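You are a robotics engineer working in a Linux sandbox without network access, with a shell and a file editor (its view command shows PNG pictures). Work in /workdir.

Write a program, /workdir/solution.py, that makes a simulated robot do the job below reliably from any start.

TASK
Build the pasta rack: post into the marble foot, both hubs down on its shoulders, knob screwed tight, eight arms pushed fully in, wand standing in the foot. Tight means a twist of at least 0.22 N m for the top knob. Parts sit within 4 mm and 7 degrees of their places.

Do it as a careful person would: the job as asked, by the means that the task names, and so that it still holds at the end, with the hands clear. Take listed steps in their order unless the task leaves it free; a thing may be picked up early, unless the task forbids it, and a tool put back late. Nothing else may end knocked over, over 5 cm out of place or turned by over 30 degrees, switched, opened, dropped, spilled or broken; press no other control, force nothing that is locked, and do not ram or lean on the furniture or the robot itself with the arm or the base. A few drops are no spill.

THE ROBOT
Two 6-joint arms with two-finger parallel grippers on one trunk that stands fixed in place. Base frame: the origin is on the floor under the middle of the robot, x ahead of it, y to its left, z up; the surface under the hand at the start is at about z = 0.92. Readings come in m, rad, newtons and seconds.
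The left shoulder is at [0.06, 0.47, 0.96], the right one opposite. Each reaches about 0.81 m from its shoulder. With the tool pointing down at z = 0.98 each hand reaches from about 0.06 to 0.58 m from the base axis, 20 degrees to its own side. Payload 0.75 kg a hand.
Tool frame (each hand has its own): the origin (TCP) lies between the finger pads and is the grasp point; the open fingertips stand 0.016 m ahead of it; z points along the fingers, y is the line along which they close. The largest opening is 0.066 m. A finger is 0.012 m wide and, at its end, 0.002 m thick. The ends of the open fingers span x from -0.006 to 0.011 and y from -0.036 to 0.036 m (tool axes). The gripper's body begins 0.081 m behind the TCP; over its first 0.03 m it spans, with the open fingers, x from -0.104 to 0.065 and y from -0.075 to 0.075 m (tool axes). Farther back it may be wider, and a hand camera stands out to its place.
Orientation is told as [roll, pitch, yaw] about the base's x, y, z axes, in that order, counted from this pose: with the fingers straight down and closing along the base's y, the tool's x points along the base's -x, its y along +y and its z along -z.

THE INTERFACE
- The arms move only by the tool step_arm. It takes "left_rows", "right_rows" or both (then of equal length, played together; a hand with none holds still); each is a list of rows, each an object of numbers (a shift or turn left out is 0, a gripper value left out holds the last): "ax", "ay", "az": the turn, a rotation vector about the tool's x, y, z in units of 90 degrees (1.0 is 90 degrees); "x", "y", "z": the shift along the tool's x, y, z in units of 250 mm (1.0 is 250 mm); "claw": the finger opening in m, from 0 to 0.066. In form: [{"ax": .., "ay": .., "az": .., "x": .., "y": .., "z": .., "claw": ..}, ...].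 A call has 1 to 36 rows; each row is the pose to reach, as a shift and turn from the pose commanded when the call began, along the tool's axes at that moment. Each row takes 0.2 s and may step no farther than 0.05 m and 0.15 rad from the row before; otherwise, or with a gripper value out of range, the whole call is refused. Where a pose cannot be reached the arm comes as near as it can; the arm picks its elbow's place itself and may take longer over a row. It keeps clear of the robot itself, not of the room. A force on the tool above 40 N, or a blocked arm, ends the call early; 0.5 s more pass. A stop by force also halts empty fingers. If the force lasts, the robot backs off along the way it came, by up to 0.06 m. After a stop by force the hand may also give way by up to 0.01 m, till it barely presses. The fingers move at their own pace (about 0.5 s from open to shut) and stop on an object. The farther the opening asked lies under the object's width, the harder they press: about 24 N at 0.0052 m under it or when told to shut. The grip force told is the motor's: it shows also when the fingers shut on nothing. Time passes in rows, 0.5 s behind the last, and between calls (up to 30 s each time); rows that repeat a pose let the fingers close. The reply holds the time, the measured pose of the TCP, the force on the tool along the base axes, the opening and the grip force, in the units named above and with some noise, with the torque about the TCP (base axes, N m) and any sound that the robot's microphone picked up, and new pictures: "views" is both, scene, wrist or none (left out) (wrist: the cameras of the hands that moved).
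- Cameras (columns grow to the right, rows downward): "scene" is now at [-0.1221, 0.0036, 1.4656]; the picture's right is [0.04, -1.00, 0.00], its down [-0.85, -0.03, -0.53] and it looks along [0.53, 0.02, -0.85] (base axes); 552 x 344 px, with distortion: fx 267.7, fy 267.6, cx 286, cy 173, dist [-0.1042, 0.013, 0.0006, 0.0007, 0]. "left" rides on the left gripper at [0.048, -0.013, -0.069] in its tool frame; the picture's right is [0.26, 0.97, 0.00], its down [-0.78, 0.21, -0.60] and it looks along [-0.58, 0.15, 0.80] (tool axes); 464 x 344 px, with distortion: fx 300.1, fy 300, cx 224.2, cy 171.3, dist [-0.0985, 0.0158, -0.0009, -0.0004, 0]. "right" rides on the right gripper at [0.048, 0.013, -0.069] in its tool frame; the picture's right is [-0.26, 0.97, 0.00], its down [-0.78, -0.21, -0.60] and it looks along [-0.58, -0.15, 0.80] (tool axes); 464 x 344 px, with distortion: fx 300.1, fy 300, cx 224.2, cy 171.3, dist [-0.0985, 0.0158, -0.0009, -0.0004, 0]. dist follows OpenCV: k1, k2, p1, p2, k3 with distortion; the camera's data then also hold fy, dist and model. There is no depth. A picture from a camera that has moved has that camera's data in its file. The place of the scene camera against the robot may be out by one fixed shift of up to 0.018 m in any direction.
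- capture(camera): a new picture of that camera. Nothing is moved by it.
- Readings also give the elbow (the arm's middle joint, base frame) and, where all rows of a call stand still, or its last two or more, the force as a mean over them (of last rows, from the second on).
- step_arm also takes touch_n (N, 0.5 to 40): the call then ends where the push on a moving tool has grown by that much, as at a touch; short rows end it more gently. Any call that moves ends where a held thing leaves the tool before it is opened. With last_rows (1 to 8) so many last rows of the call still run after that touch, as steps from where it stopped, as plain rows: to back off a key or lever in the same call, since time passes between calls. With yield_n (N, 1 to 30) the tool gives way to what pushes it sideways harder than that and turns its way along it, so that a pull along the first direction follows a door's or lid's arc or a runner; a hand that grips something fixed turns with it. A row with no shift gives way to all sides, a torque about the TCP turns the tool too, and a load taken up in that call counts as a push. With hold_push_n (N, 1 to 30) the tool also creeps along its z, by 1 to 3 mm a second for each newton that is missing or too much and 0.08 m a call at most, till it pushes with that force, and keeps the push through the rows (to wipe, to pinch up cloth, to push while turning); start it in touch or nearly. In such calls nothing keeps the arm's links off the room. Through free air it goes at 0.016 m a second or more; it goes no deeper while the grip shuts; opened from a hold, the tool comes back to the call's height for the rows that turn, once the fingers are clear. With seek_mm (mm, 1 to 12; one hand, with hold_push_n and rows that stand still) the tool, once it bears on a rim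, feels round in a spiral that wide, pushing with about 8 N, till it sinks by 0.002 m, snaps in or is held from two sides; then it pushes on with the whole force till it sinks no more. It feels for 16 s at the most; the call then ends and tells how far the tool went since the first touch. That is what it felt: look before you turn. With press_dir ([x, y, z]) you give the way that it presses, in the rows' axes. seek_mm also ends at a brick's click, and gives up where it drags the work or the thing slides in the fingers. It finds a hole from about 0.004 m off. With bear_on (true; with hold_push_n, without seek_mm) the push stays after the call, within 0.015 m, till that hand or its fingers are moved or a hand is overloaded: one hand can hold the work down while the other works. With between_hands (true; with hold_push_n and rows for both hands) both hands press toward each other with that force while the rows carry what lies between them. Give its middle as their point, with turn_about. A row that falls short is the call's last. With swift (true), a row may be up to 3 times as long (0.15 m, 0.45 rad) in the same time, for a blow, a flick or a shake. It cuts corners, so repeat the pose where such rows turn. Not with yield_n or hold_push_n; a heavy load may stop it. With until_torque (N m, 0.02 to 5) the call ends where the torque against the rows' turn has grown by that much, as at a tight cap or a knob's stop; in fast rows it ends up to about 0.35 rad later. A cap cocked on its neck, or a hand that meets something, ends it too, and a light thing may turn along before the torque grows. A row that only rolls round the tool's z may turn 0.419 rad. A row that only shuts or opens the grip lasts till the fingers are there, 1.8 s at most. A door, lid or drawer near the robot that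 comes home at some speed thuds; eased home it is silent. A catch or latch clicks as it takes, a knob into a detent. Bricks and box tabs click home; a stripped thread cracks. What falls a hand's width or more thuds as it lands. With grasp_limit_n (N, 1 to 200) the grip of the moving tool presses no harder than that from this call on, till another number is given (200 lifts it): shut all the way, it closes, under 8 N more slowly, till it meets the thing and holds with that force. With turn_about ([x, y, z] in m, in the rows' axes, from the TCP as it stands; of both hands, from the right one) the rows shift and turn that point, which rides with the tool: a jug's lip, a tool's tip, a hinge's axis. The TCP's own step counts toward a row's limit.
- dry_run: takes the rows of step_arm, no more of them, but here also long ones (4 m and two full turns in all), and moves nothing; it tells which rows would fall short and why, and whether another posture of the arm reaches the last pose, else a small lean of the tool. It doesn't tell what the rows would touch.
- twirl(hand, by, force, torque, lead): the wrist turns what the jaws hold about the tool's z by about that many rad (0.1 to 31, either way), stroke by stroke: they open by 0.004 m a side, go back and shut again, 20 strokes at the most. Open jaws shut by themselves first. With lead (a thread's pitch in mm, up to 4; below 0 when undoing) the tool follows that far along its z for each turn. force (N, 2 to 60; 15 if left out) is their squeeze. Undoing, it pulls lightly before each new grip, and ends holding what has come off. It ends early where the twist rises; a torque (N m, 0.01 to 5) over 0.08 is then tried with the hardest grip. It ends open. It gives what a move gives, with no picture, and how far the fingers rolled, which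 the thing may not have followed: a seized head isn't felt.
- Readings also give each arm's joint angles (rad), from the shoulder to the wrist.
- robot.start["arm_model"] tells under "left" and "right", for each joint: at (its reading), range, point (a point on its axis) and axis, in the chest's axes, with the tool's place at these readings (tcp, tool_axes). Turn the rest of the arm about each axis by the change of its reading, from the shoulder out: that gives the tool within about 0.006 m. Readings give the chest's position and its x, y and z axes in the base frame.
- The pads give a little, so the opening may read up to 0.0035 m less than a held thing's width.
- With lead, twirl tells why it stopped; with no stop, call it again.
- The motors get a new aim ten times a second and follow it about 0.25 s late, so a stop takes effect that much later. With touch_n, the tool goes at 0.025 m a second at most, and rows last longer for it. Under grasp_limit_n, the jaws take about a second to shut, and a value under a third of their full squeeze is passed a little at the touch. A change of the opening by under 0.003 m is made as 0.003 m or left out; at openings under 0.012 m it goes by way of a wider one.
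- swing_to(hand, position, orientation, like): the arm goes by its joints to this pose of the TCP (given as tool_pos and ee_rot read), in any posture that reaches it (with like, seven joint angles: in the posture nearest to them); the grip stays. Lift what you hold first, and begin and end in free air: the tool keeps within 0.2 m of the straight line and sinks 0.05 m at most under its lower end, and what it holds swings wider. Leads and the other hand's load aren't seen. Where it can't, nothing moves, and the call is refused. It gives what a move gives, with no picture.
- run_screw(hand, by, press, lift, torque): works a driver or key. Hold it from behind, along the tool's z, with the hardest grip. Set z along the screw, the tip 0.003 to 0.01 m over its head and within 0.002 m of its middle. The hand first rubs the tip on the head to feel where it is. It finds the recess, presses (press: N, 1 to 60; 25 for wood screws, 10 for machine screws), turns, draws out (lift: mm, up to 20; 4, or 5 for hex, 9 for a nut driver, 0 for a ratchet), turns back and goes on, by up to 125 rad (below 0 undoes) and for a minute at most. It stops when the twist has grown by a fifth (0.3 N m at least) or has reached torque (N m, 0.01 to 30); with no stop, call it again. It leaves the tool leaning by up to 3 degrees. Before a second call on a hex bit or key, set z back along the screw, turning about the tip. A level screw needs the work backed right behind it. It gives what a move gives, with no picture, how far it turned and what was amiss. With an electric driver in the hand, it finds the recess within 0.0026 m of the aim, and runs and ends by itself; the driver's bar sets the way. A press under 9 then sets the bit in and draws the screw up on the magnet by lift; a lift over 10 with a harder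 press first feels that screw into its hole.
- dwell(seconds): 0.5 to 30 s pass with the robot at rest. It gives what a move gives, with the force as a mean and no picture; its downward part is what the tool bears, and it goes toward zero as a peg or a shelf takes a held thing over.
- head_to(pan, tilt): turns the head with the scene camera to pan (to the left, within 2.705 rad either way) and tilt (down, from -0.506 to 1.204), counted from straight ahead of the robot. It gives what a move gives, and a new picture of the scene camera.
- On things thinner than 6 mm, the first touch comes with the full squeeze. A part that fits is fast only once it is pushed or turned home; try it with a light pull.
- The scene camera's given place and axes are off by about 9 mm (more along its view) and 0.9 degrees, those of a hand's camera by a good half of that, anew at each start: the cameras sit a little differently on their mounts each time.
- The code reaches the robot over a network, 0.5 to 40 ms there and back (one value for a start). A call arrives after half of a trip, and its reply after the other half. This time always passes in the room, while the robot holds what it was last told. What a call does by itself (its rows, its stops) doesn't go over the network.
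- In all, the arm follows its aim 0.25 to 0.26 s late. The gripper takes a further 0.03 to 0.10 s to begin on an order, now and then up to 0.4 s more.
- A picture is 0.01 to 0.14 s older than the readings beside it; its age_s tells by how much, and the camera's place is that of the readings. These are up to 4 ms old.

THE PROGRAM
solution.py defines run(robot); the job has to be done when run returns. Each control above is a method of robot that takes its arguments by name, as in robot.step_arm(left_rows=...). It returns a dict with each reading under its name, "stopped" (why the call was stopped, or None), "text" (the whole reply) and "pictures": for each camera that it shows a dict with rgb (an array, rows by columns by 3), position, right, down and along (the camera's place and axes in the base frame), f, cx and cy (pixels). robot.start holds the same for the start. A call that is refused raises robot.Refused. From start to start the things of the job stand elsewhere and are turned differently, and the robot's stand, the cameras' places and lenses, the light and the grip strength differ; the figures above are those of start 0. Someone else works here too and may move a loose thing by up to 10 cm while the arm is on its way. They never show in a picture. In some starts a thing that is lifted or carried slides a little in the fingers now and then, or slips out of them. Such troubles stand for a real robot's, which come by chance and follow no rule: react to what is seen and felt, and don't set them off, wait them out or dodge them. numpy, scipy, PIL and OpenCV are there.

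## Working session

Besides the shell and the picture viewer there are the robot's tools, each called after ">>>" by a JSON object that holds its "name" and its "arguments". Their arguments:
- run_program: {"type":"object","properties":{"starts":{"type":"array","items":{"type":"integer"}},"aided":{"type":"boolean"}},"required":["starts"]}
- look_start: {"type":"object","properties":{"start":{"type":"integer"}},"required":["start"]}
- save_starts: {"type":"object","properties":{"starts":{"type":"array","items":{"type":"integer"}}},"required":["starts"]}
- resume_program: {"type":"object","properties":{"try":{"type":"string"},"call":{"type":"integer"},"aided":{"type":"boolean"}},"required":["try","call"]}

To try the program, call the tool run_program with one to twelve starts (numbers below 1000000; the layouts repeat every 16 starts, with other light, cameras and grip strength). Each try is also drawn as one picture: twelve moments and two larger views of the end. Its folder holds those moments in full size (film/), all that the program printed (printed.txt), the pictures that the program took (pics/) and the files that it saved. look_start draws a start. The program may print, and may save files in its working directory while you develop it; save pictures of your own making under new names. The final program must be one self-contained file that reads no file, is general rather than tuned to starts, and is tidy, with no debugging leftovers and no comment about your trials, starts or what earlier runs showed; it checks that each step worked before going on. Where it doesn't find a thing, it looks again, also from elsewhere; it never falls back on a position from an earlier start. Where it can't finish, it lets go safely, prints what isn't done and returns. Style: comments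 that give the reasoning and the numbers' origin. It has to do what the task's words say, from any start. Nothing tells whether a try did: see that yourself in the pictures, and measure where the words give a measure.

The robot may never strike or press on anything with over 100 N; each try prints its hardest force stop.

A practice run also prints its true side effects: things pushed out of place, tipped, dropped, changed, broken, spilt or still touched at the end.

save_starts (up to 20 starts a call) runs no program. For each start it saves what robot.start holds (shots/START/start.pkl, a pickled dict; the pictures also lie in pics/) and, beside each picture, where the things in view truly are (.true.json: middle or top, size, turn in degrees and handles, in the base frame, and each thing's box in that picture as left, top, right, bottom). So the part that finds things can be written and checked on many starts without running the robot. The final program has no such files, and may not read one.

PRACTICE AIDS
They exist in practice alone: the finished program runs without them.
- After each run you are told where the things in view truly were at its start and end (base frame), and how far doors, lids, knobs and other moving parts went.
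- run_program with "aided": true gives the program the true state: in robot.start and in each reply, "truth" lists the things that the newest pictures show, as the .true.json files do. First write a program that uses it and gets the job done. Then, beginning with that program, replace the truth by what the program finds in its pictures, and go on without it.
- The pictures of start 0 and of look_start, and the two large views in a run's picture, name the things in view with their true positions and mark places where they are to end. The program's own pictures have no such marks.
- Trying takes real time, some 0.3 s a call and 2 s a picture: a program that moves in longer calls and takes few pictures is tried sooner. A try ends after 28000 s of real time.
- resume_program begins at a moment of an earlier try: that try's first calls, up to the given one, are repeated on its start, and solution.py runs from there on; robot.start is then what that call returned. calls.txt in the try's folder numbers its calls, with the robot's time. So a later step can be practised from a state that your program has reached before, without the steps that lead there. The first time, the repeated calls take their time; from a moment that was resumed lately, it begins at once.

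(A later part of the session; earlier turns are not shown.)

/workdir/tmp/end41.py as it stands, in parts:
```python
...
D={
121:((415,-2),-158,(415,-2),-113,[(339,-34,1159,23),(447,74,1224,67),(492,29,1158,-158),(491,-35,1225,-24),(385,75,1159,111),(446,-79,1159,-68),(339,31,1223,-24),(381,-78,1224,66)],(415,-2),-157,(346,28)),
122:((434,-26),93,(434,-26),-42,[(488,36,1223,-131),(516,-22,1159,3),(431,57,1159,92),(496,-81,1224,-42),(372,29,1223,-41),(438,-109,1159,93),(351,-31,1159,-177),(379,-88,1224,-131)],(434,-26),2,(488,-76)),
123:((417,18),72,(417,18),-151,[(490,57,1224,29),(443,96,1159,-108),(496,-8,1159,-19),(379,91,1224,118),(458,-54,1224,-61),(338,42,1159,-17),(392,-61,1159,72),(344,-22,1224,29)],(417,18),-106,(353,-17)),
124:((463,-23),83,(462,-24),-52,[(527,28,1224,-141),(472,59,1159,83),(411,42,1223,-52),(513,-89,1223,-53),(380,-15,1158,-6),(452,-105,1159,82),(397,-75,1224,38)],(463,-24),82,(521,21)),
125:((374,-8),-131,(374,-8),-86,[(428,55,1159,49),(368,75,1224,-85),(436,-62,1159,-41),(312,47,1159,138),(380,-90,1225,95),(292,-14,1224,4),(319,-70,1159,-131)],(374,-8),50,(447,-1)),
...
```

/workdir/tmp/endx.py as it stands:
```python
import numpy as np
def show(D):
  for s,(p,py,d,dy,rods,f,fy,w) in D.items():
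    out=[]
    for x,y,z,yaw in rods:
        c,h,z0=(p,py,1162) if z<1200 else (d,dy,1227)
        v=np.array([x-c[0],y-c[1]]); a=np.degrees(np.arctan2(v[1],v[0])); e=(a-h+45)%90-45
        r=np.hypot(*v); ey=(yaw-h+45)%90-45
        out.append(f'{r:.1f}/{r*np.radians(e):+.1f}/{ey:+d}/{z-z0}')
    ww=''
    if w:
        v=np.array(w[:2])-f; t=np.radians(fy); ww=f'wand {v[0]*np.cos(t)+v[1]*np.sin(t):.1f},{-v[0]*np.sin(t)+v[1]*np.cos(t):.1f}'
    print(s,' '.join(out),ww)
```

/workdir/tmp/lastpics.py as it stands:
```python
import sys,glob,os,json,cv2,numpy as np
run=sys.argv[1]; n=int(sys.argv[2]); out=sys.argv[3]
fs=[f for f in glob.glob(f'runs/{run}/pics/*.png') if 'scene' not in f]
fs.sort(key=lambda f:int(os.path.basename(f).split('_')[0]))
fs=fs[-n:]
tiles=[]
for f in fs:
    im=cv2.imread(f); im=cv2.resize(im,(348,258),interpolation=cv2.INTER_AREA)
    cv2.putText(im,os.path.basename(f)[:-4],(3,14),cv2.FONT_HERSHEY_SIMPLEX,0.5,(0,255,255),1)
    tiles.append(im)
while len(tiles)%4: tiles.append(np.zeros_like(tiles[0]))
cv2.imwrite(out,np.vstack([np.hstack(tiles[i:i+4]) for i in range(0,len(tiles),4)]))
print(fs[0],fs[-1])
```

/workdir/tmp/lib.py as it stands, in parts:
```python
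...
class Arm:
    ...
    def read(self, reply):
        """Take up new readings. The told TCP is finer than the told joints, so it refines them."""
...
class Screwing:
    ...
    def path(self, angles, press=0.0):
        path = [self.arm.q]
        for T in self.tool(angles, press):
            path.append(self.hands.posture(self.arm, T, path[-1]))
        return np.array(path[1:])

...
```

View /workdir/runs/041_start124/film.png

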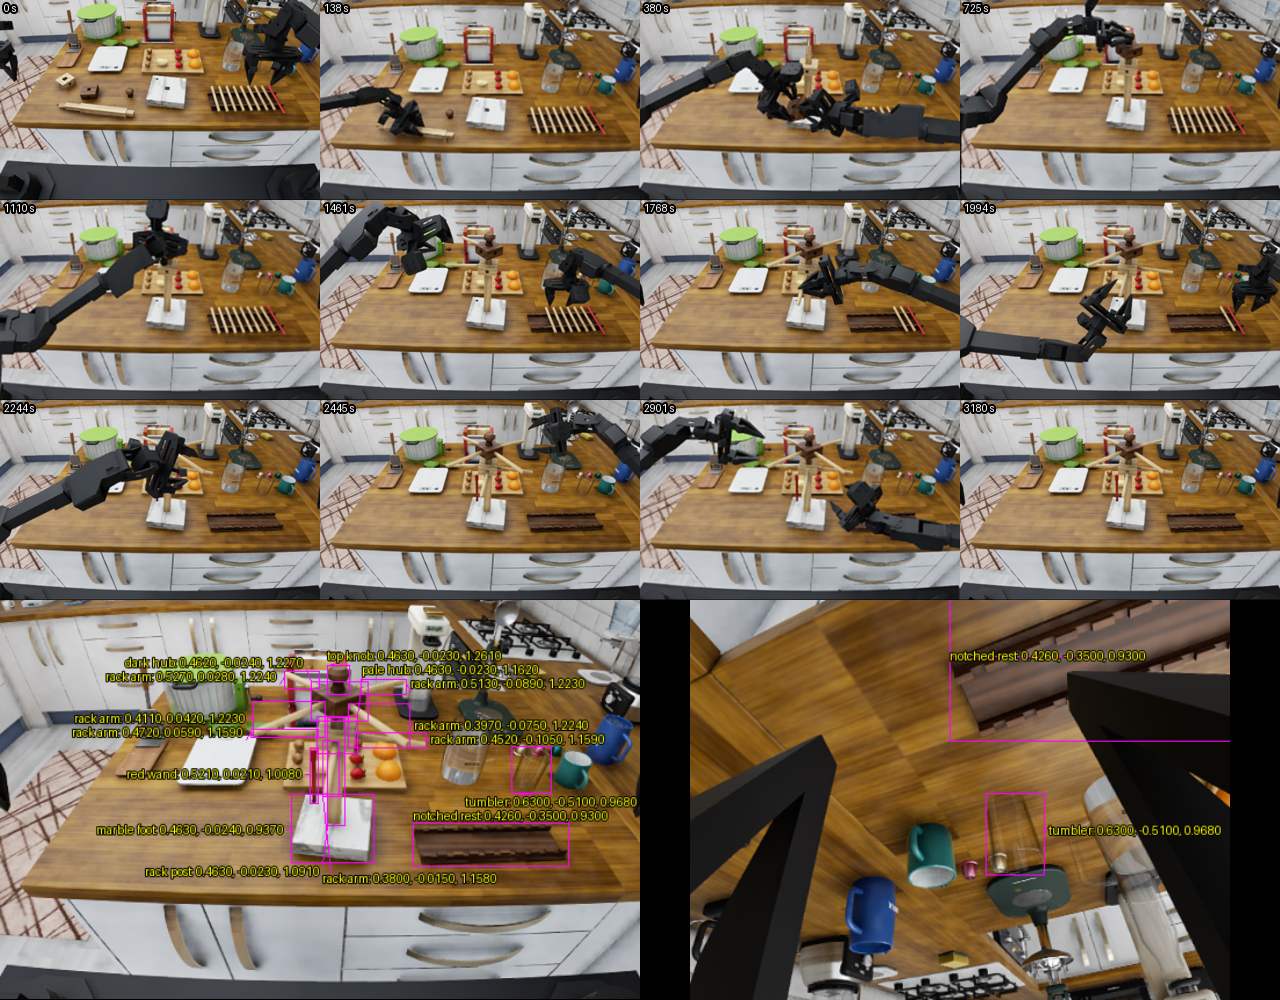

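```bash
cd /workdir && for s in 124 125 127 130 131; do python3 tmp/lastpics.py 041_start$s 12 tmp/last$s.png; done; ls runs/041_start124/pics | tail -6; cat runs/041_start124/pics/$(ls runs/041_start124/pics | grep json | tail -1) | head -40
```

```text
runs/041_start124/pics/1702_right.png runs/041_start124/pics/1725_right.png
runs/041_start125/pics/1379_left.png runs/041_start125/pics/1402_left.png
runs/041_start127/pics/1412_left.png runs/041_start127/pics/1435_left.png
runs/041_start130/pics/1656_left.png runs/041_start130/pics/1680_right.png
runs/041_start131/pics/1303_right.png runs/041_start131/pics/1326_left.png
989_left.json
989_left.png
991_left.json
991_left.png
997_left.json
997_left.png
{"position": [0.27, -0.0768, 1.1349], "right": [0.1896, 0.8114, -0.5529], "down": [-0.5204, 0.5606, 0.6442], "along": [0.8326, 0.1656, 0.5284], "f": 300.1, "cx": 224.2, "cy": 171.3, "fy": 300.0, "dist": [-0.0985, 0.0158, -0.0009, -0.0004, 0], "model": "radial", "age_s": 0.039}
```

View /workdir/tmp/last124.png

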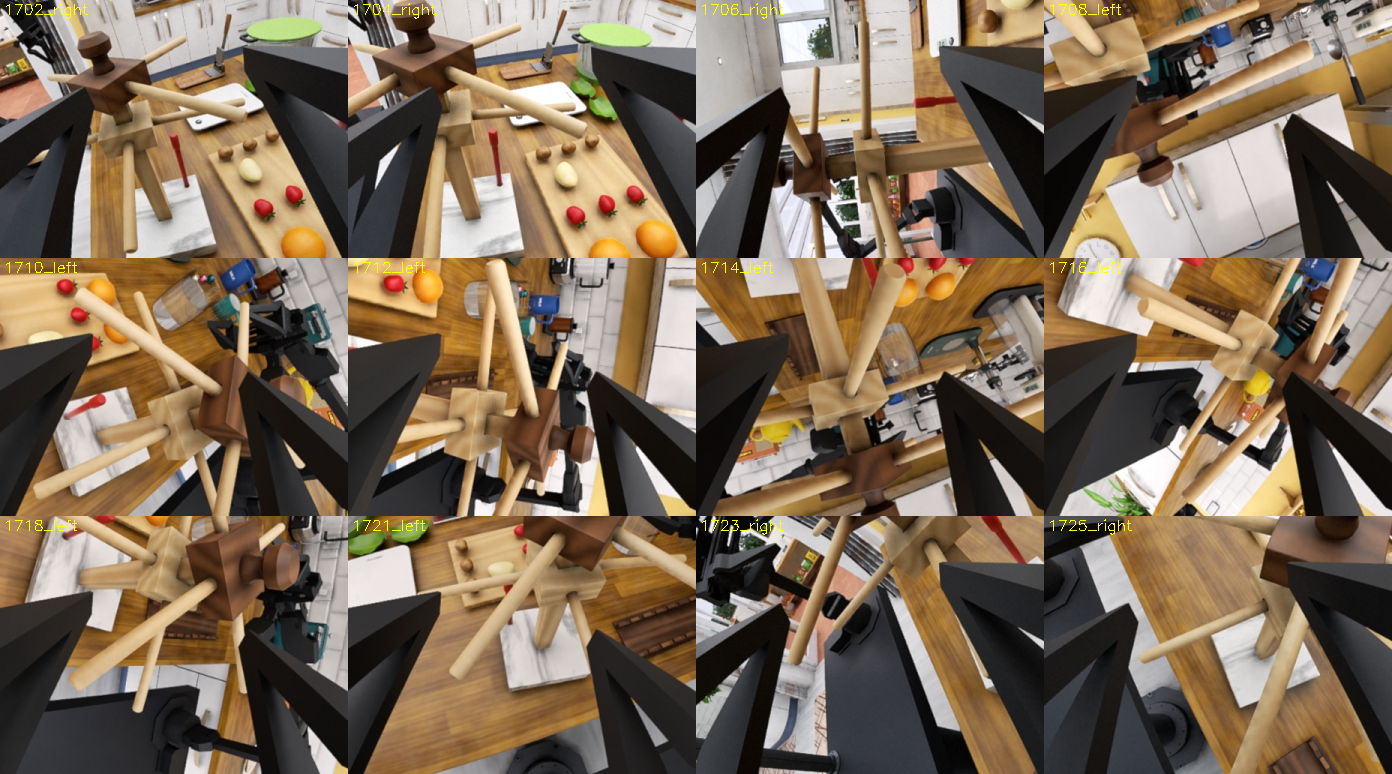

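View /workdir/tmp/last125.png

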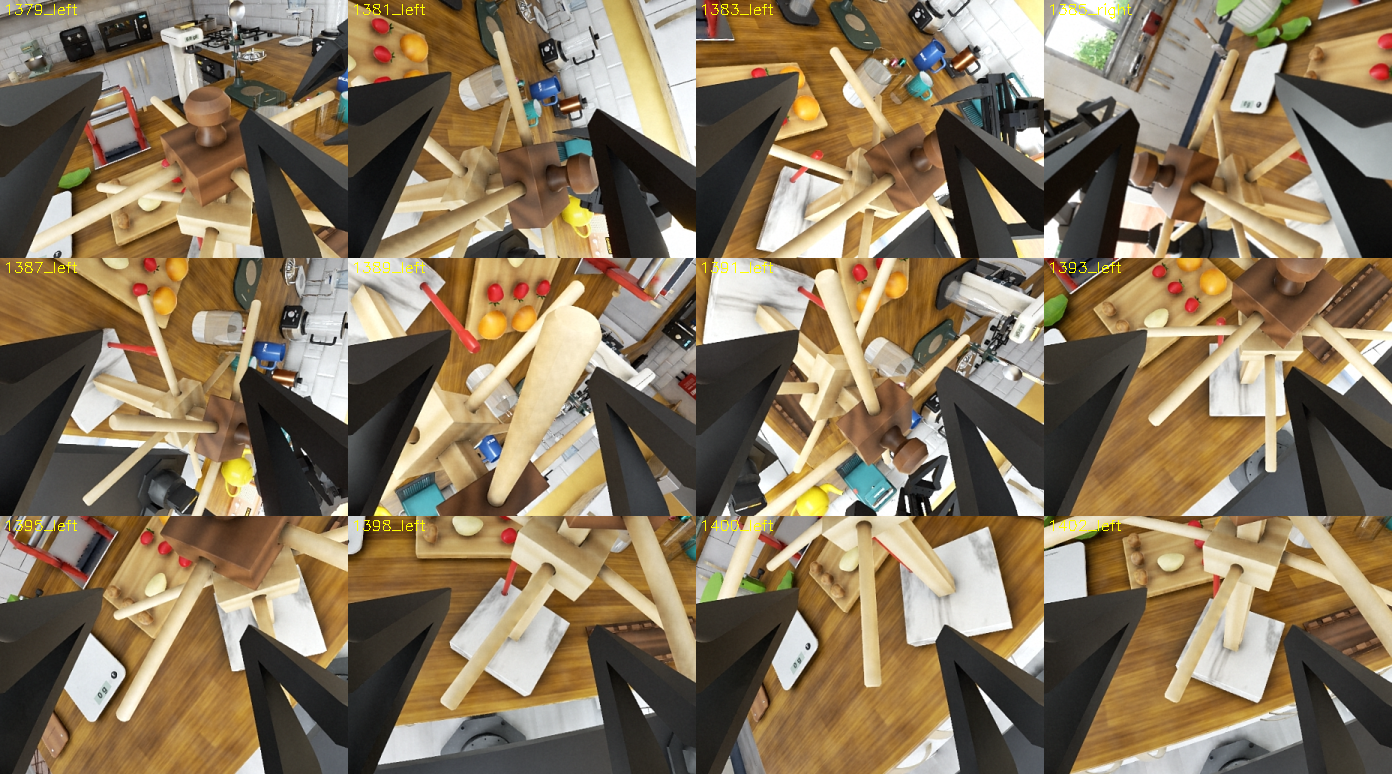

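View /workdir/tmp/last127.png

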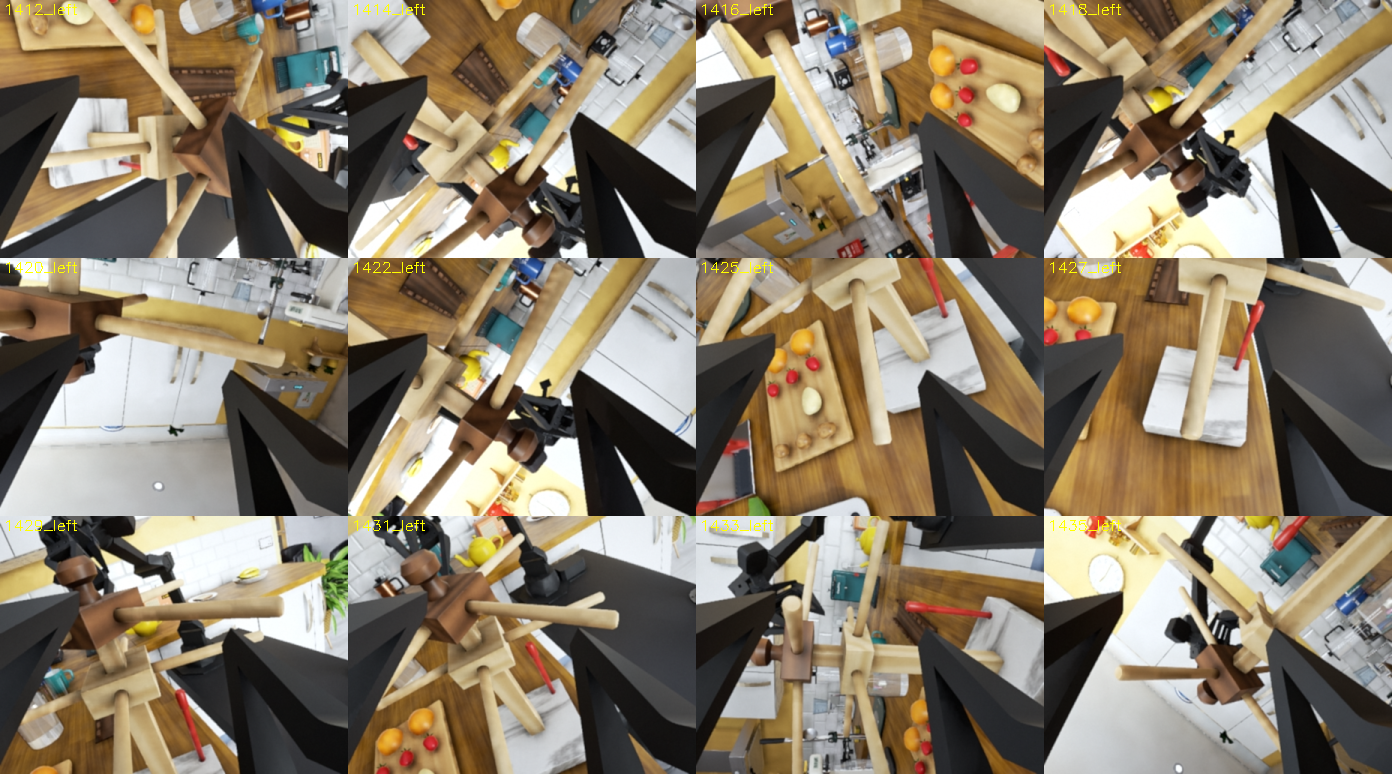

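View /workdir/tmp/last130.png

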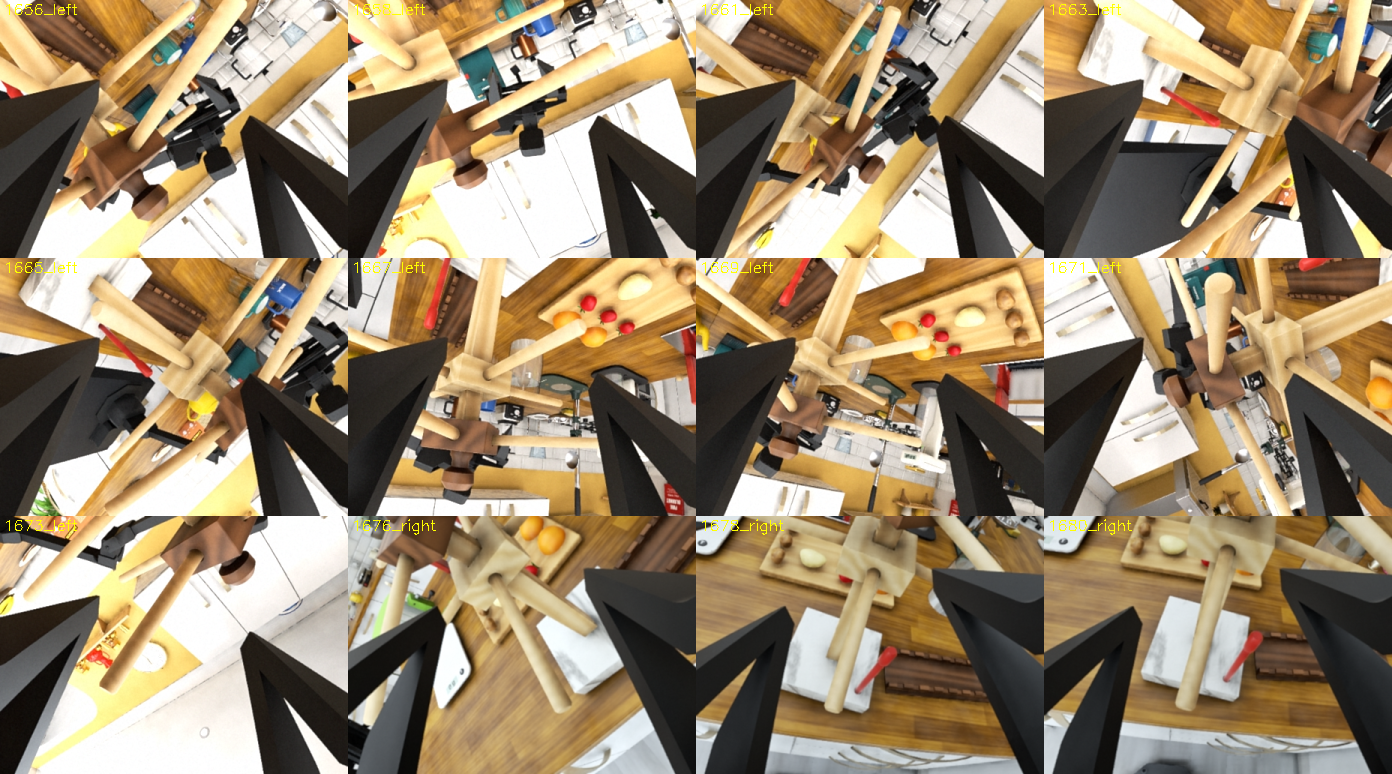

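View /workdir/tmp/last131.png

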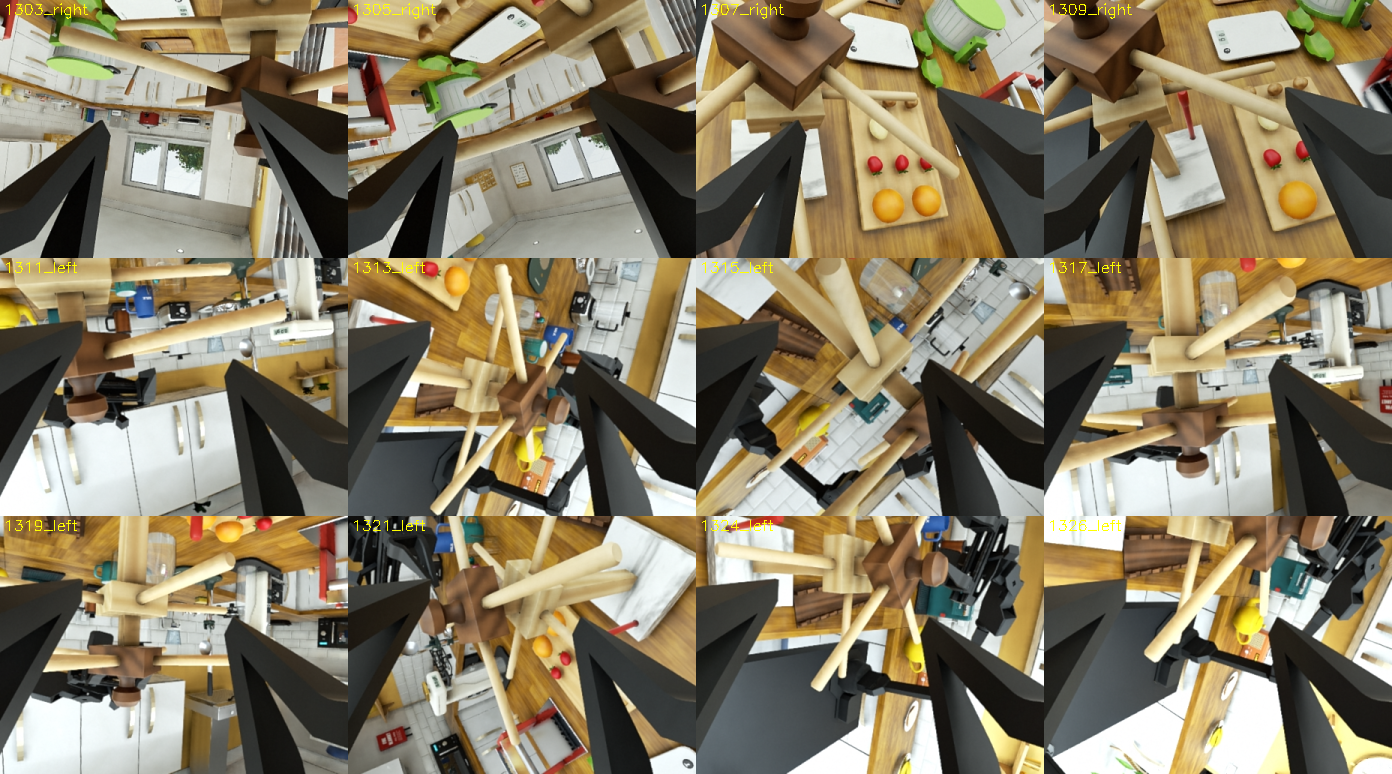

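```bash
cd /workdir && cat > tmp/post41.py <<'E'
import numpy as np,io,contextlib
with contextlib.redirect_stdout(io.StringIO()): exec(open('tmp/end41.py').read())
rng=np.random.default_rng(0)
# The truth is rounded to 1 mm and 1 degree: sample what is consistent with it, hub by hub.
for s,(p,py,d,dy,rods,f,fy,w) in D.items():
    line=[];pin=1
    for c,h,z0,rs in((p,py,1162,[r for r in rods if r[2]<1200]),(d,dy,1227,[r for r in rods if r[2]>1200])):
        H=1500;C=np.array(c)+rng.uniform(-.5,.5,(H,2));Y=h+rng.uniform(-.5,.5,H);W=np.ones(H);res=[]
        for x,y,z,yaw in rs:
            N=300;P=np.array([x,y])+rng.uniform(-.5,.5,(H,N,2))-C[:,None]
            a=np.degrees(np.arctan2(P[...,1],P[...,0]));e=(a-Y[:,None]+45)%90-45;r=np.hypot(P[...,0],P[...,1]);side=r*np.radians(e)
            ey=(yaw+rng.uniform(-.5,.5,(H,N))-Y[:,None]+45)%90-45
            wt=np.exp(-.5*((side-np.radians(ey)*58)/0.45)**2)      # the rod pivots in its hole, with some play
            dz=np.clip(rng.normal(-3.3,0.25,(H,N)),z-z0-1,z-z0+1)
            err=np.sqrt(side**2+dz**2+np.maximum(r-82.7,0)**2)
            W=W*wt.mean(1);res.append((wt,side,err))
        for wt,side,err in res:
            ww=wt/np.maximum(wt.sum(1,keepdims=True),1e-300)*W[:,None];ww/=ww.sum()
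            line.append(f'{(ww*side).sum():+.1f}|{(ww*err).sum():.1f}');pin*=(ww*(err<4)).sum()
    print(s,' '.join(line),f' P(all<4mm)~{pin:.2f}')
E
python3 tmp/post41.py; head -5 runs/041_start121/calls.txt; for s in 121 122 123 124 125 126 127 128 129 130 131 132; do echo "== $s: $(grep -c -i -E 'thud|sound|click|crack' runs/041_start$s/calls.txt) sound lines"; grep -i -E 'thud|sound|crack|stopped|left the' runs/041_start$s/calls.txt | cut -c1-200 | head -5; done
```

```text
121 +1.1|3.5 -0.0|3.4 -1.0|3.5 -0.1|3.4 +0.1|3.3 -0.8|3.2 -0.8|3.4 -1.4|3.7  P(all<4mm)~0.76
122 -0.1|3.3 -1.2|3.6 -0.2|3.4 +0.4|3.4 +1.1|3.5 +0.3|3.4 +0.8|3.5 +0.8|3.5  P(all<4mm)~0.79
123 -0.5|3.4 -0.6|3.4 +1.3|3.6 +0.2|3.4 -0.7|3.4 -1.5|3.6 +0.7|3.4 -0.2|3.5  P(all<4mm)~0.75
124 +0.4|3.4 +1.5|3.7 -1.1|3.5 +0.9|3.5 -0.2|3.5 -0.4|3.4 +0.0|3.4  P(all<4mm)~0.76
125 +0.3|3.4 -0.0|3.3 -0.9|3.5 -0.5|3.4 +0.5|3.4 +0.6|3.1 +0.3|3.3  P(all<4mm)~0.93
126 +1.2|3.5 -0.4|3.4 +0.1|3.3 +0.2|3.4 -0.4|3.4 -0.8|3.5 +1.3|3.7 -0.9|3.5  P(all<4mm)~0.74
127 -0.1|3.3 -1.1|3.5 -0.1|3.3 +0.8|3.5 -0.6|3.4 +0.3|3.4 +0.2|3.4  P(all<4mm)~0.89
128 +1.1|3.5 -1.0|3.5 -0.0|3.4 -0.0|3.4 +0.4|3.4 -1.8|3.9 -1.1|3.5 -0.1|3.4  P(all<4mm)~0.51
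129 -0.1|3.4 +0.5|3.4 -0.5|3.5 -0.3|3.4 -0.7|3.4 -0.0|3.4 -0.7|3.6 -0.0|3.3  P(all<4mm)~0.88
130 +1.5|3.7 -1.0|3.6 +1.1|3.6 -0.8|3.4 -0.0|3.3 +0.9|3.5 -0.7|3.5  P(all<4mm)~0.64
131 -1.9|3.8 +0.6|3.4 +0.6|3.4 -1.3|3.6 +0.7|3.4 -0.6|3.6 +1.5|3.7  P(all<4mm)~0.50
132 -1.0|3.5 +0.9|3.5 -0.2|3.4 +0.5|3.4 -0.9|3.2 +0.1|3.4 -1.0|3.5 -0.4|3.4  P(all<4mm)~0.87
1 0.8 s swing_to
2 1.9 s step_arm
3 2.6 s swing_to
4 3.7 s step_arm
5 4.8 s head_to
== 121: 0 sound lines
== 122: 0 sound lines
== 123: 0 sound lines
== 124: 0 sound lines
== 125: 0 sound lines
== 126: 0 sound lines
== 127: 0 sound lines
== 128: 0 sound lines
== 129: 0 sound lines
== 130: 0 sound lines
== 131: 0 sound lines
== 132: 0 sound lines
```

View /workdir/runs/041_start121/film.png

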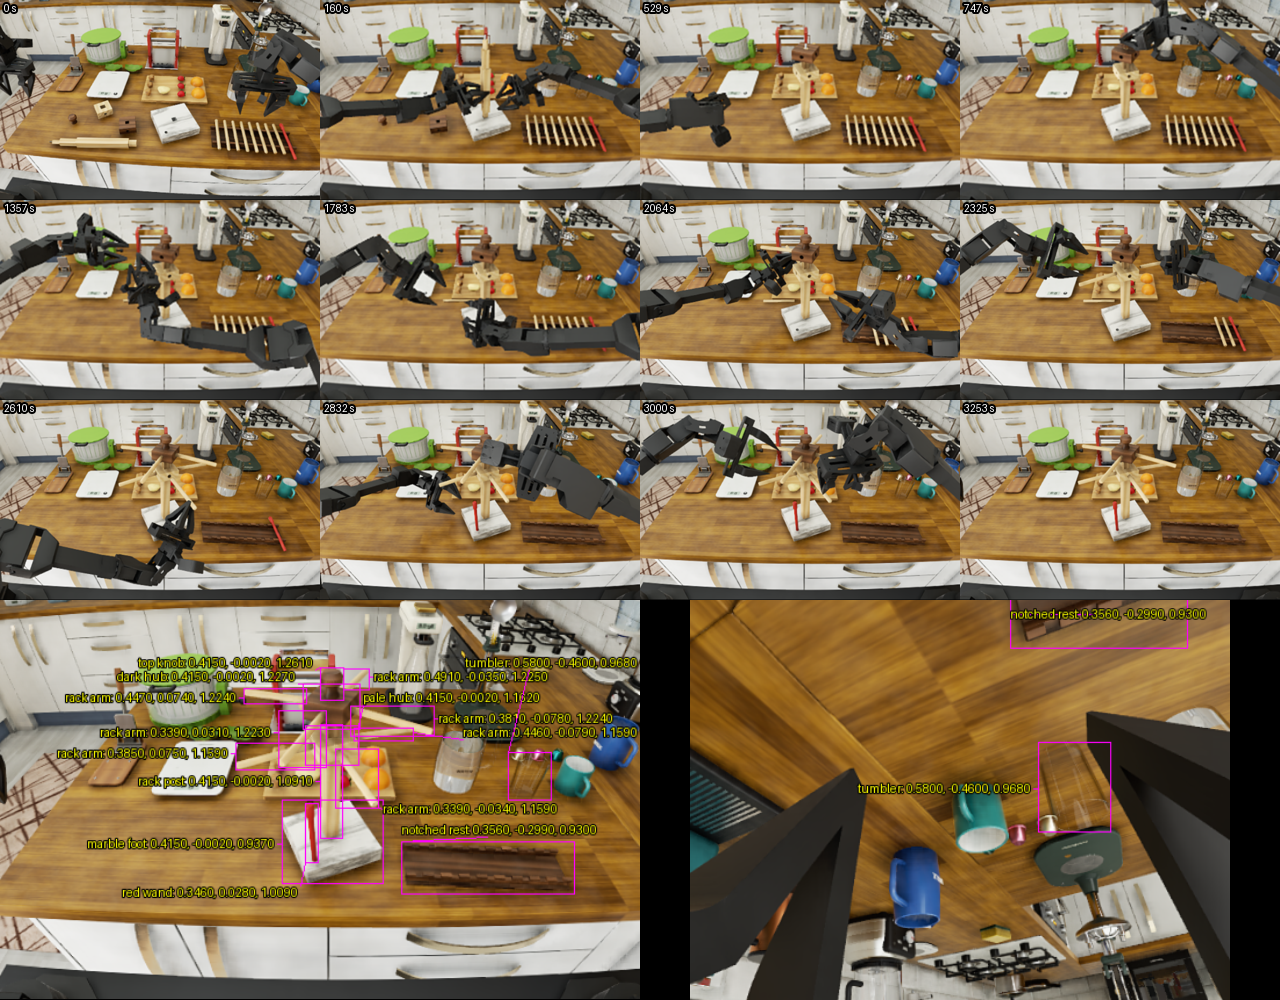

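View /workdir/runs/041_start129/film.png

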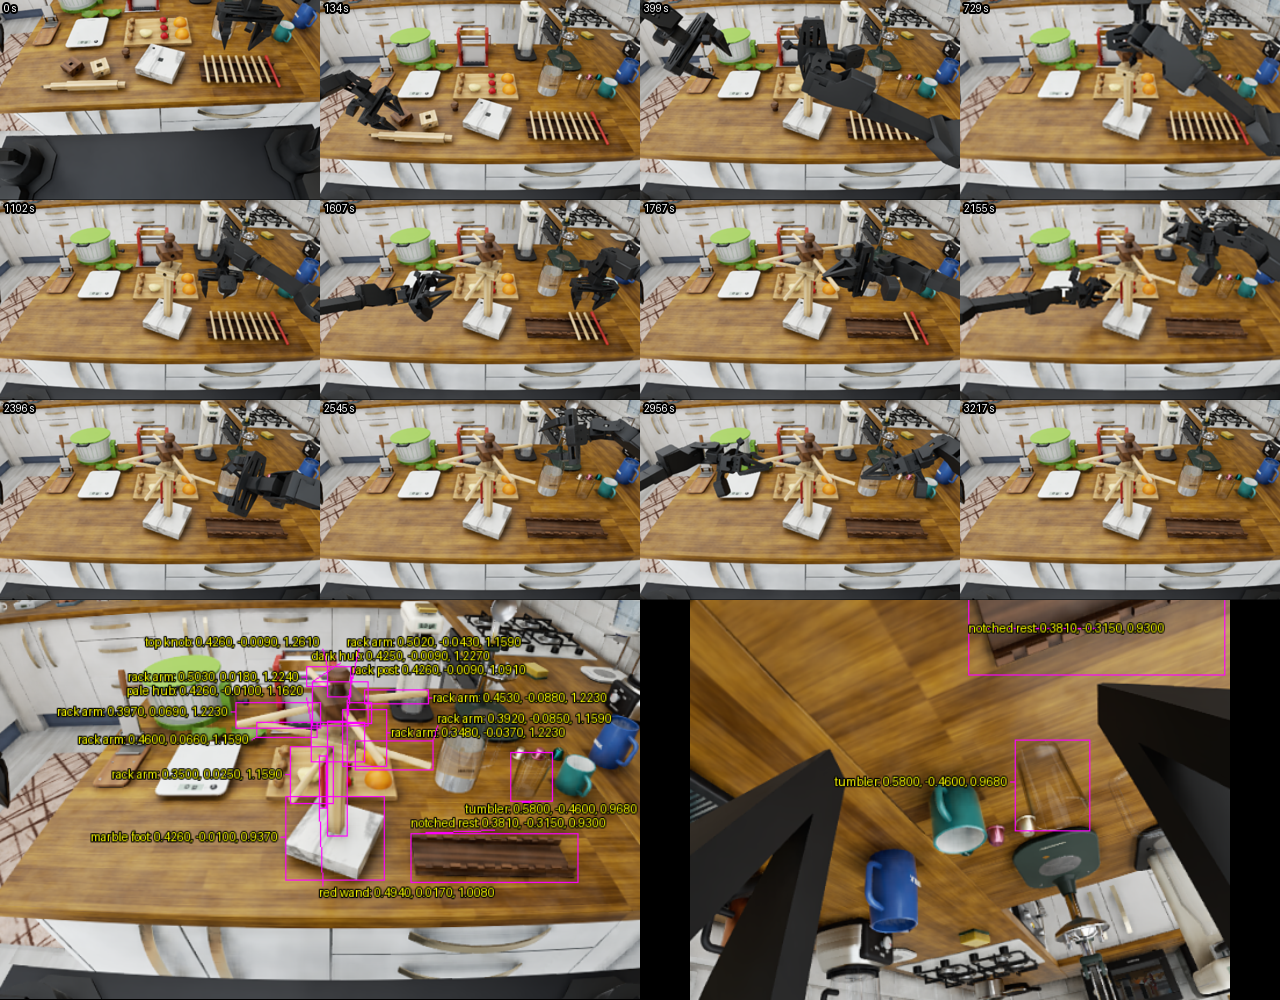

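```bash
cd /workdir && ls runs/041_start121/film; cat runs/041_start121/printed.txt; python3 - <<'E'
import cv2,glob,numpy as np
fs=sorted(glob.glob('runs/041_start121/film/*'))
print(fs)
ims=[cv2.imread(f) for f in fs]
print([i.shape for i in ims])
sel=ims[4:10]
h,w=sel[0].shape[:2]
t=[cv2.resize(i[int(h*.1):int(h*.85),int(w*.15):int(w*.95)],(640,375),interpolation=cv2.INTER_CUBIC) for i in sel]
cv2.imwrite('tmp/f121.png',np.vstack([np.hstack(t[i:i+2]) for i in (0,2,4)]))
E
grep -n -E "capture" runs/041_start121/calls.txt | grep -i scene | head; ls runs/041_start121/pics | grep scene | grep png; ls runs/041_start129/pics | grep scene | grep png
```

```text
00_0s.png
01_160s.png
02_529s.png
03_747s.png
04_1357s.png
05_1783s.png
06_2064s.png
07_2325s.png
08_2610s.png
09_2832s.png
10_3000s.png
11_3253s.png
Setback: the knob is not where it was.
The knob held against 0.30 N m.
Setback: the rod 1 does not show in its seat.
Setback: the rod 1 is not where it was.
Setback: the rod 1 is not where it was.
Setback: the rod 2 is not where it was.
['runs/041_start121/film/00_0s.png', 'runs/041_start121/film/01_160s.png', 'runs/041_start121/film/02_529s.png', 'runs/041_start121/film/03_747s.png', 'runs/041_start121/film/04_1357s.png', 'runs/041_start121/film/05_1783s.png', 'runs/041_start121/film/06_2064s.png', 'runs/041_start121/film/07_2325s.png', 'runs/041_start121/film/08_2610s.png', 'runs/041_start121/film/09_2832s.png', 'runs/041_start121/film/10_3000s.png', 'runs/041_start121/film/11_3253s.png']
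[(400, 640, 3), (400, 640, 3), (400, 640, 3), (400, 640, 3), (400, 640, 3), (400, 640, 3), (400, 640, 3), (400, 640, 3), (400, 640, 3), (400, 640, 3), (400, 640, 3), (400, 640, 3)]
000_scene.png
005_scene.png
009_scene.png
048_scene.png
058_scene.png
062_scene.png
1021_scene.png
1070_scene.png
1085_scene.png
110_scene.png
1120_scene.png
1144_scene.png
1184_scene.png
1196_scene.png
1247_scene.png
1257_scene.png
1301_scene.png
1313_scene.png
1355_scene.png
1367_scene.png
1403_scene.png
1413_scene.png
1455_scene.png
1469_scene.png
146_scene.png
1515_scene.png
1528_scene.png
1585_scene.png
1623_scene.png
1644_scene.png
1669_scene.png
1703_scene.png
228_scene.png
267_scene.png
317_scene.png
325_scene.png
335_scene.png
352_scene.png
362_scene.png
706_scene.png
743_scene.png
853_scene.png
895_scene.png
927_scene.png
952_scene.png
966_scene.png
993_scene.png
000_scene.png
005_scene.png
009_scene.png
051_scene.png
062_scene.png
065_scene.png
1034_scene.png
1046_scene.png
1088_scene.png
1098_scene.png
111_scene.png
1141_scene.png
1172_scene.png
1244_scene.png
1267_scene.png
1300_scene.png
1328_scene.png
1344_scene.png
1360_scene.png
1377_scene.png
1400_scene.png
1426_scene.png
142_scene.png
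1494_scene.png
1536_scene.png
1562_scene.png
1580_scene.png
216_scene.png
247_scene.png
298_scene.png
316_scene.png
328_scene.png
676_scene.png
700_scene.png
741_scene.png
762_scene.png
810_scene.png
821_scene.png
869_scene.png
878_scene.png
920_scene.png
930_scene.png
967_scene.png
978_scene.png
992_scene.png
```

View /workdir/tmp/f121.png

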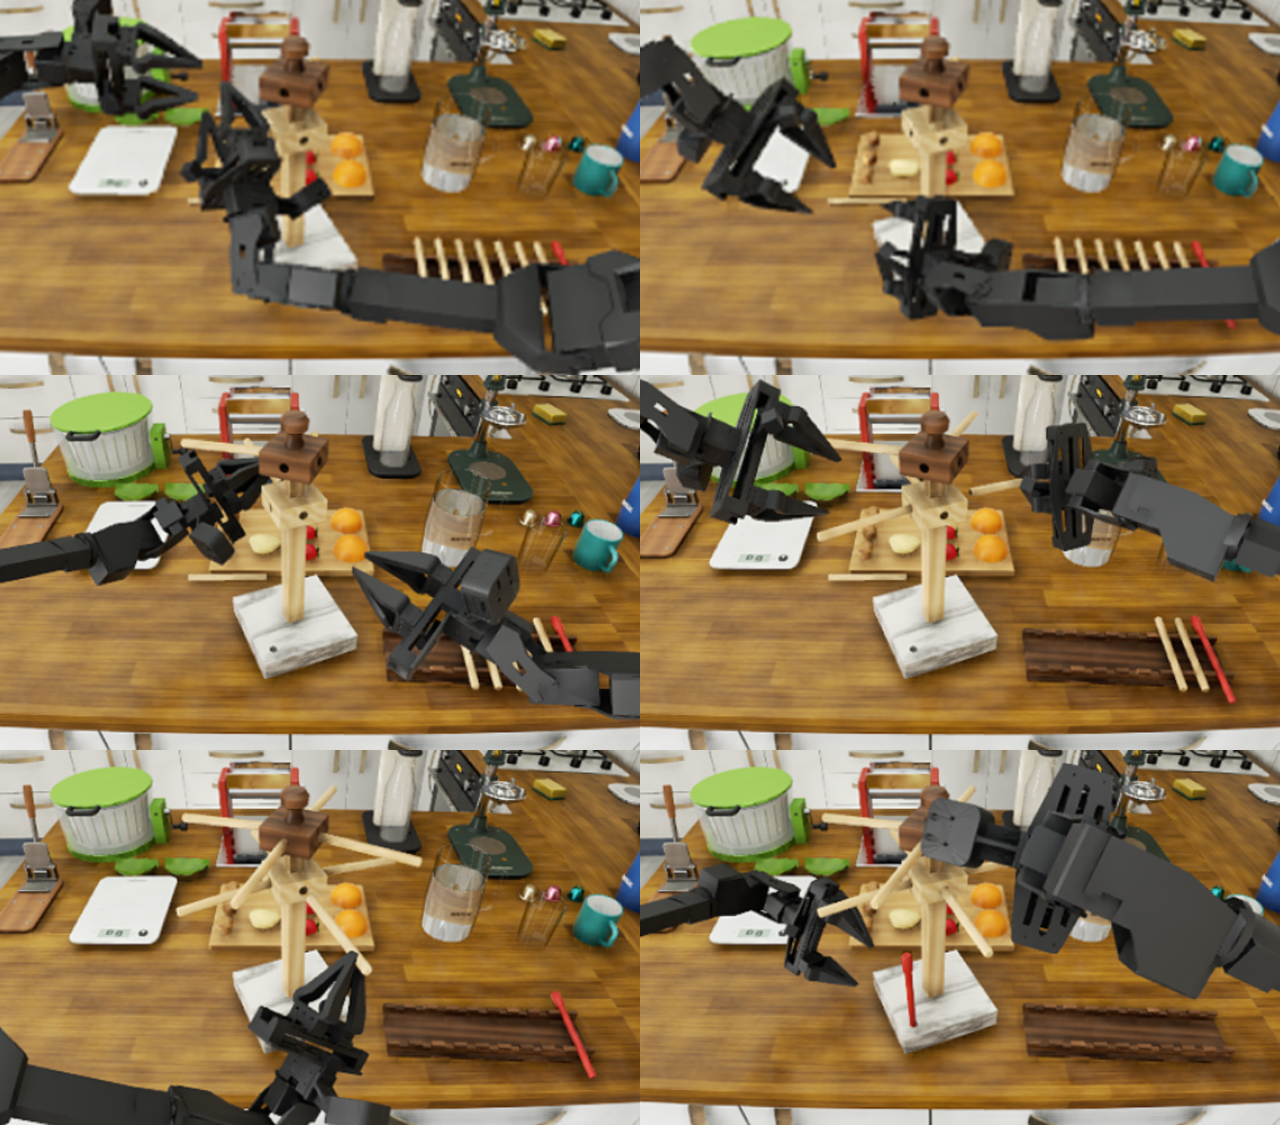

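```bash
cd /workdir && cat > tmp/rangepics.py <<'E'
import sys,glob,os,cv2,numpy as np
run,a,b,out=sys.argv[1],int(sys.argv[2]),int(sys.argv[3]),sys.argv[4]
fs=[f for f in glob.glob(f'runs/{run}/pics/*.png') if a<=int(os.path.basename(f).split('_')[0])<=b]
fs.sort(key=lambda f:int(os.path.basename(f).split('_')[0]))
tiles=[]
for f in fs:
    im=cv2.resize(cv2.imread(f),(348,258),interpolation=cv2.INTER_AREA)
    cv2.putText(im,os.path.basename(f)[:-4],(3,14),cv2.FONT_HERSHEY_SIMPLEX,0.5,(0,255,255),1); tiles.append(im)
while len(tiles)%4: tiles.append(np.zeros_like(tiles[0]))
cv2.imwrite(out,np.vstack([np.hstack(tiles[i:i+4]) for i in range(0,len(tiles),4)])); print(len(fs))
E
python3 tmp/rangepics.py 041_start121 706 750 tmp/r121.png; sed -n 680,735p runs/041_start121/calls.txt | tr '\n' ';'; cat src/j_fitting.py
```

```text
8
680 1201.6 s step_arm;681 1202.5 s step_arm;682 1203.5 s step_arm;683 1204.4 s step_arm;684 1205.3 s step_arm;685 1206.9 s step_arm;686 1208.4 s step_arm;687 1209.3 s step_arm;688 1210.2 s step_arm;689 1211.9 s step_arm;690 1213.2 s step_arm;691 1215.2 s step_arm;692 1223.1 s step_arm;693 1223.1 s capture;694 1224.2 s step_arm;695 1230.9 s step_arm;696 1230.9 s capture;697 1235.2 s step_arm;698 1235.2 s capture;699 1236.7 s step_arm;700 1237.6 s step_arm;701 1238.6 s step_arm;702 1239.7 s step_arm;703 1242.6 s step_arm;704 1242.6 s capture;705 1244.1 s step_arm;706 1245.0 s step_arm;707 1245.9 s step_arm;708 1246.8 s step_arm;709 1247.8 s step_arm;710 1248.7 s step_arm;711 1249.6 s step_arm;712 1250.5 s step_arm;713 1251.4 s step_arm;714 1252.3 s step_arm;715 1253.2 s step_arm;716 1254.2 s step_arm;717 1255.1 s step_arm;718 1256.0 s step_arm;719 1256.9 s step_arm;720 1256.9 s capture;721 1258.2 s step_arm;722 1259.1 s step_arm;723 1260.0 s step_arm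;724 1260.9 s step_arm;725 1261.8 s step_arm;726 1262.7 s step_arm;727 1263.7 s step_arm;728 1264.7 s step_arm;729 1265.6 s step_arm;730 1266.5 s step_arm;731 1267.4 s step_arm;732 1268.3 s step_arm;733 1269.2 s step_arm;734 1270.2 s step_arm;735 1271.1 s step_arm;# ---------------------------------------------------------------------------------------------
# Putting a held part in its seat.
# ---------------------------------------------------------------------------------------------

class Fitting:
    def __init__(self, hands, part, seat, choice):
        self.hands, self.motion, self.part, self.seat, self.choice = hands, hands.motion, part, seat, choice
        self.arm, self.eye = choice.arm, hands.other(choice.arm)
        # Which way round it goes in.
        self.like = part.alike[norm(twist_between(self.base() @ part.alike, choice.tool @ part.local())[:, 3:]).argmin()]

    def base(self):
        return self.seat.parent.pose() @ self.seat.local

    def tool(self, height):
        """The tool's pose with the part this far out of its seat."""
        return self.base() @ pose(height * UP) @ self.like @ inverse(self.part.local())

    def error(self):
        """The part's pose against its seat, as a twist about the end that goes in first."""
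        mouth = pose(self.seat.mouth)
        return twist_between(self.base() @ mouth, self.part.pose() @ inverse(self.like) @ mouth)

    def height(self):
        return self.error()[2]

    def tip(self):
        return carry(self.part.local() @ inverse(self.like), self.seat.mouth)

    def insert(self, gates):
        """Take the part through these of its seat's gates, push it home and let go."""
        try:
            for gate in gates:
                self.enter(gate)
            if not gates:
                self.watch(0.65 * MM)
            self.push_home()
        except Stuck:
            # Half way into its last hole it stays put; and if it has slipped out of the fingers, it may
            # well have dropped in. The next look will tell how it sits. Else it is drawn out again.
            if self.hands.holds(self.arm) and self.height_in_picture() > self.seat.gates[-1] / 2:
                self.motion.glide(self.arm, self.tool(self.seat.gates[0] + 0.02), 0.005, learn=0)
                raise
        self.part.lodge(self.seat, 0, 2 * MM)
        self.hands.kept_free = []
        self.hands.let_go(self.arm)

    def stage(self):
        """Bring the part before its seat, and keep the rest of its way free of the other arm."""
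        hands, arm, part = self.hands, self.arm, self.part
        passing = np.array([self.choice.q] + [hands.posture(arm, self.choice.tool @ T, self.choice.q) for T in (np.eye(4), BACK)])
        hands.make_room(arm, passing)
        hands.go(arm, self.choice.q)
        hands.check_held(arm, part)
        hands.glance()
        hands.kept_free = [arm_boxes(arm, q, arm.opening) for q in passing] + [boxes_of(part.shape, self.base())]
        part.loosen(3)      # it may have slid in the fingers on the way
        self.watch(0.9 * MM)

    def watch(self, enough):
        things, point = (self.part, self.seat.parent), carry(self.base(), self.seat.mouth + self.height() * UP)
        seen = self.hands.watch(self.eye, *things, point, enough)
        self.hands.check_held(self.arm, self.part)
        for thing in things:
            if thing not in seen:
                raise Lost(thing)
        if norm(twist_between(self.choice.tool, self.tool(0))[3:]) > 7 * DEG:
            raise Stuck(f'the {self.part.name} has turned in the fingers')

    def enter(self, gate):
        """Get the part well past the rim of a hole. Where it catches, back off and look anew."""
        inside = max(gate - 8 * MM, 0)
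        for _ in range(4):
            if self.height() < gate + 5 * MM or self.creep(gate + 5 * MM, 0.01):
                if norm(self.error()[:2]) > 1.2 * MM:
                    self.line_up(gate + 4 * MM)
                self.watch(0.65 * MM)
                self.line_up(gate + 3 * MM)
                if self.creep(inside, 2.5 * MM) and self.height_in_picture() < gate - 4 * MM:
                    return
            self.line_up(self.height() + 8 * MM)
            self.part.loosen(1)
            self.seat.parent.loosen(1)
        raise Stuck(f'the {self.part.name} does not go in')

    def line_up(self, height):
        for count in range(8):
            error = self.error()
            if norm(error[:2]) < (0.4 + 0.03 * count) * MM and norm(error[3:]) < 0.8 * DEG and abs(error[2] - height) < 1.5 * MM:
                return
            self.motion.glide(self.arm, self.tool(height), hold=1)

    def creep(self, goal, step):
        """Go down to a height in steps, mending the line on the way. Gives whether it got there."""
        height = self.height()
        while height > goal:
            height = max(height - step, goal)
            for _ in range(3):
                self.motion.glide(self.arm, self.tool(height), 0.004, hold=1, learn=0.3)
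                if norm(self.error()[:2]) < 0.9 * MM:
                    break
            # In free air the soft arm trails its aim by under 3 mm.
            if self.height() > height + 4.5 * MM:
                return False
        return True

    def height_in_picture(self):
        """The post leans by 2.5 degrees at a touch, which the arm cannot feel, and stands up again
        when let go. So a picture has to tell how far in the part is; it is then forgotten."""
        eyes, things = self.hands.eyes, [self.seat.parent, self.part]
        take_back = eyes.remember()
        self.hands.kit.post.loosen(2 * (self.hands.kit.post.seat is not None))
        self.part.loosen(0.5)
        eyes.look(self.eye, things)
        height = self.height()
        take_back()
        return height

    def push_home(self):
        """The arm is a spring of 0.75 N/mm, so aiming past the seat pushes with up to 9 N. At a
        rod, the post's lean takes up 9 mm of that, and the foot would tip at 5 N."""
        self.creep(0, 5 * MM if self.height() < 0.02 else 0.01)
        height = np.inf
        for past in (4, 8, 12):
            self.motion.glide(self.arm, self.tool(-past * MM), 0.003, hold=1, learn=0)
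            height, before = self.height_in_picture(), height
            if height < 1.5 * MM or height > before - 0.5 * MM:
                break
        # Ease off, but not quite: the arm may overshoot by 2 mm and would draw the part out again.
        self.motion.glide(self.arm, self.tool(max(height, 0) - 2.5 * MM), 0.003, learn=0)
        if height > 4 * MM:
            raise Stuck(f'the {self.part.name} jams on its way in')
```

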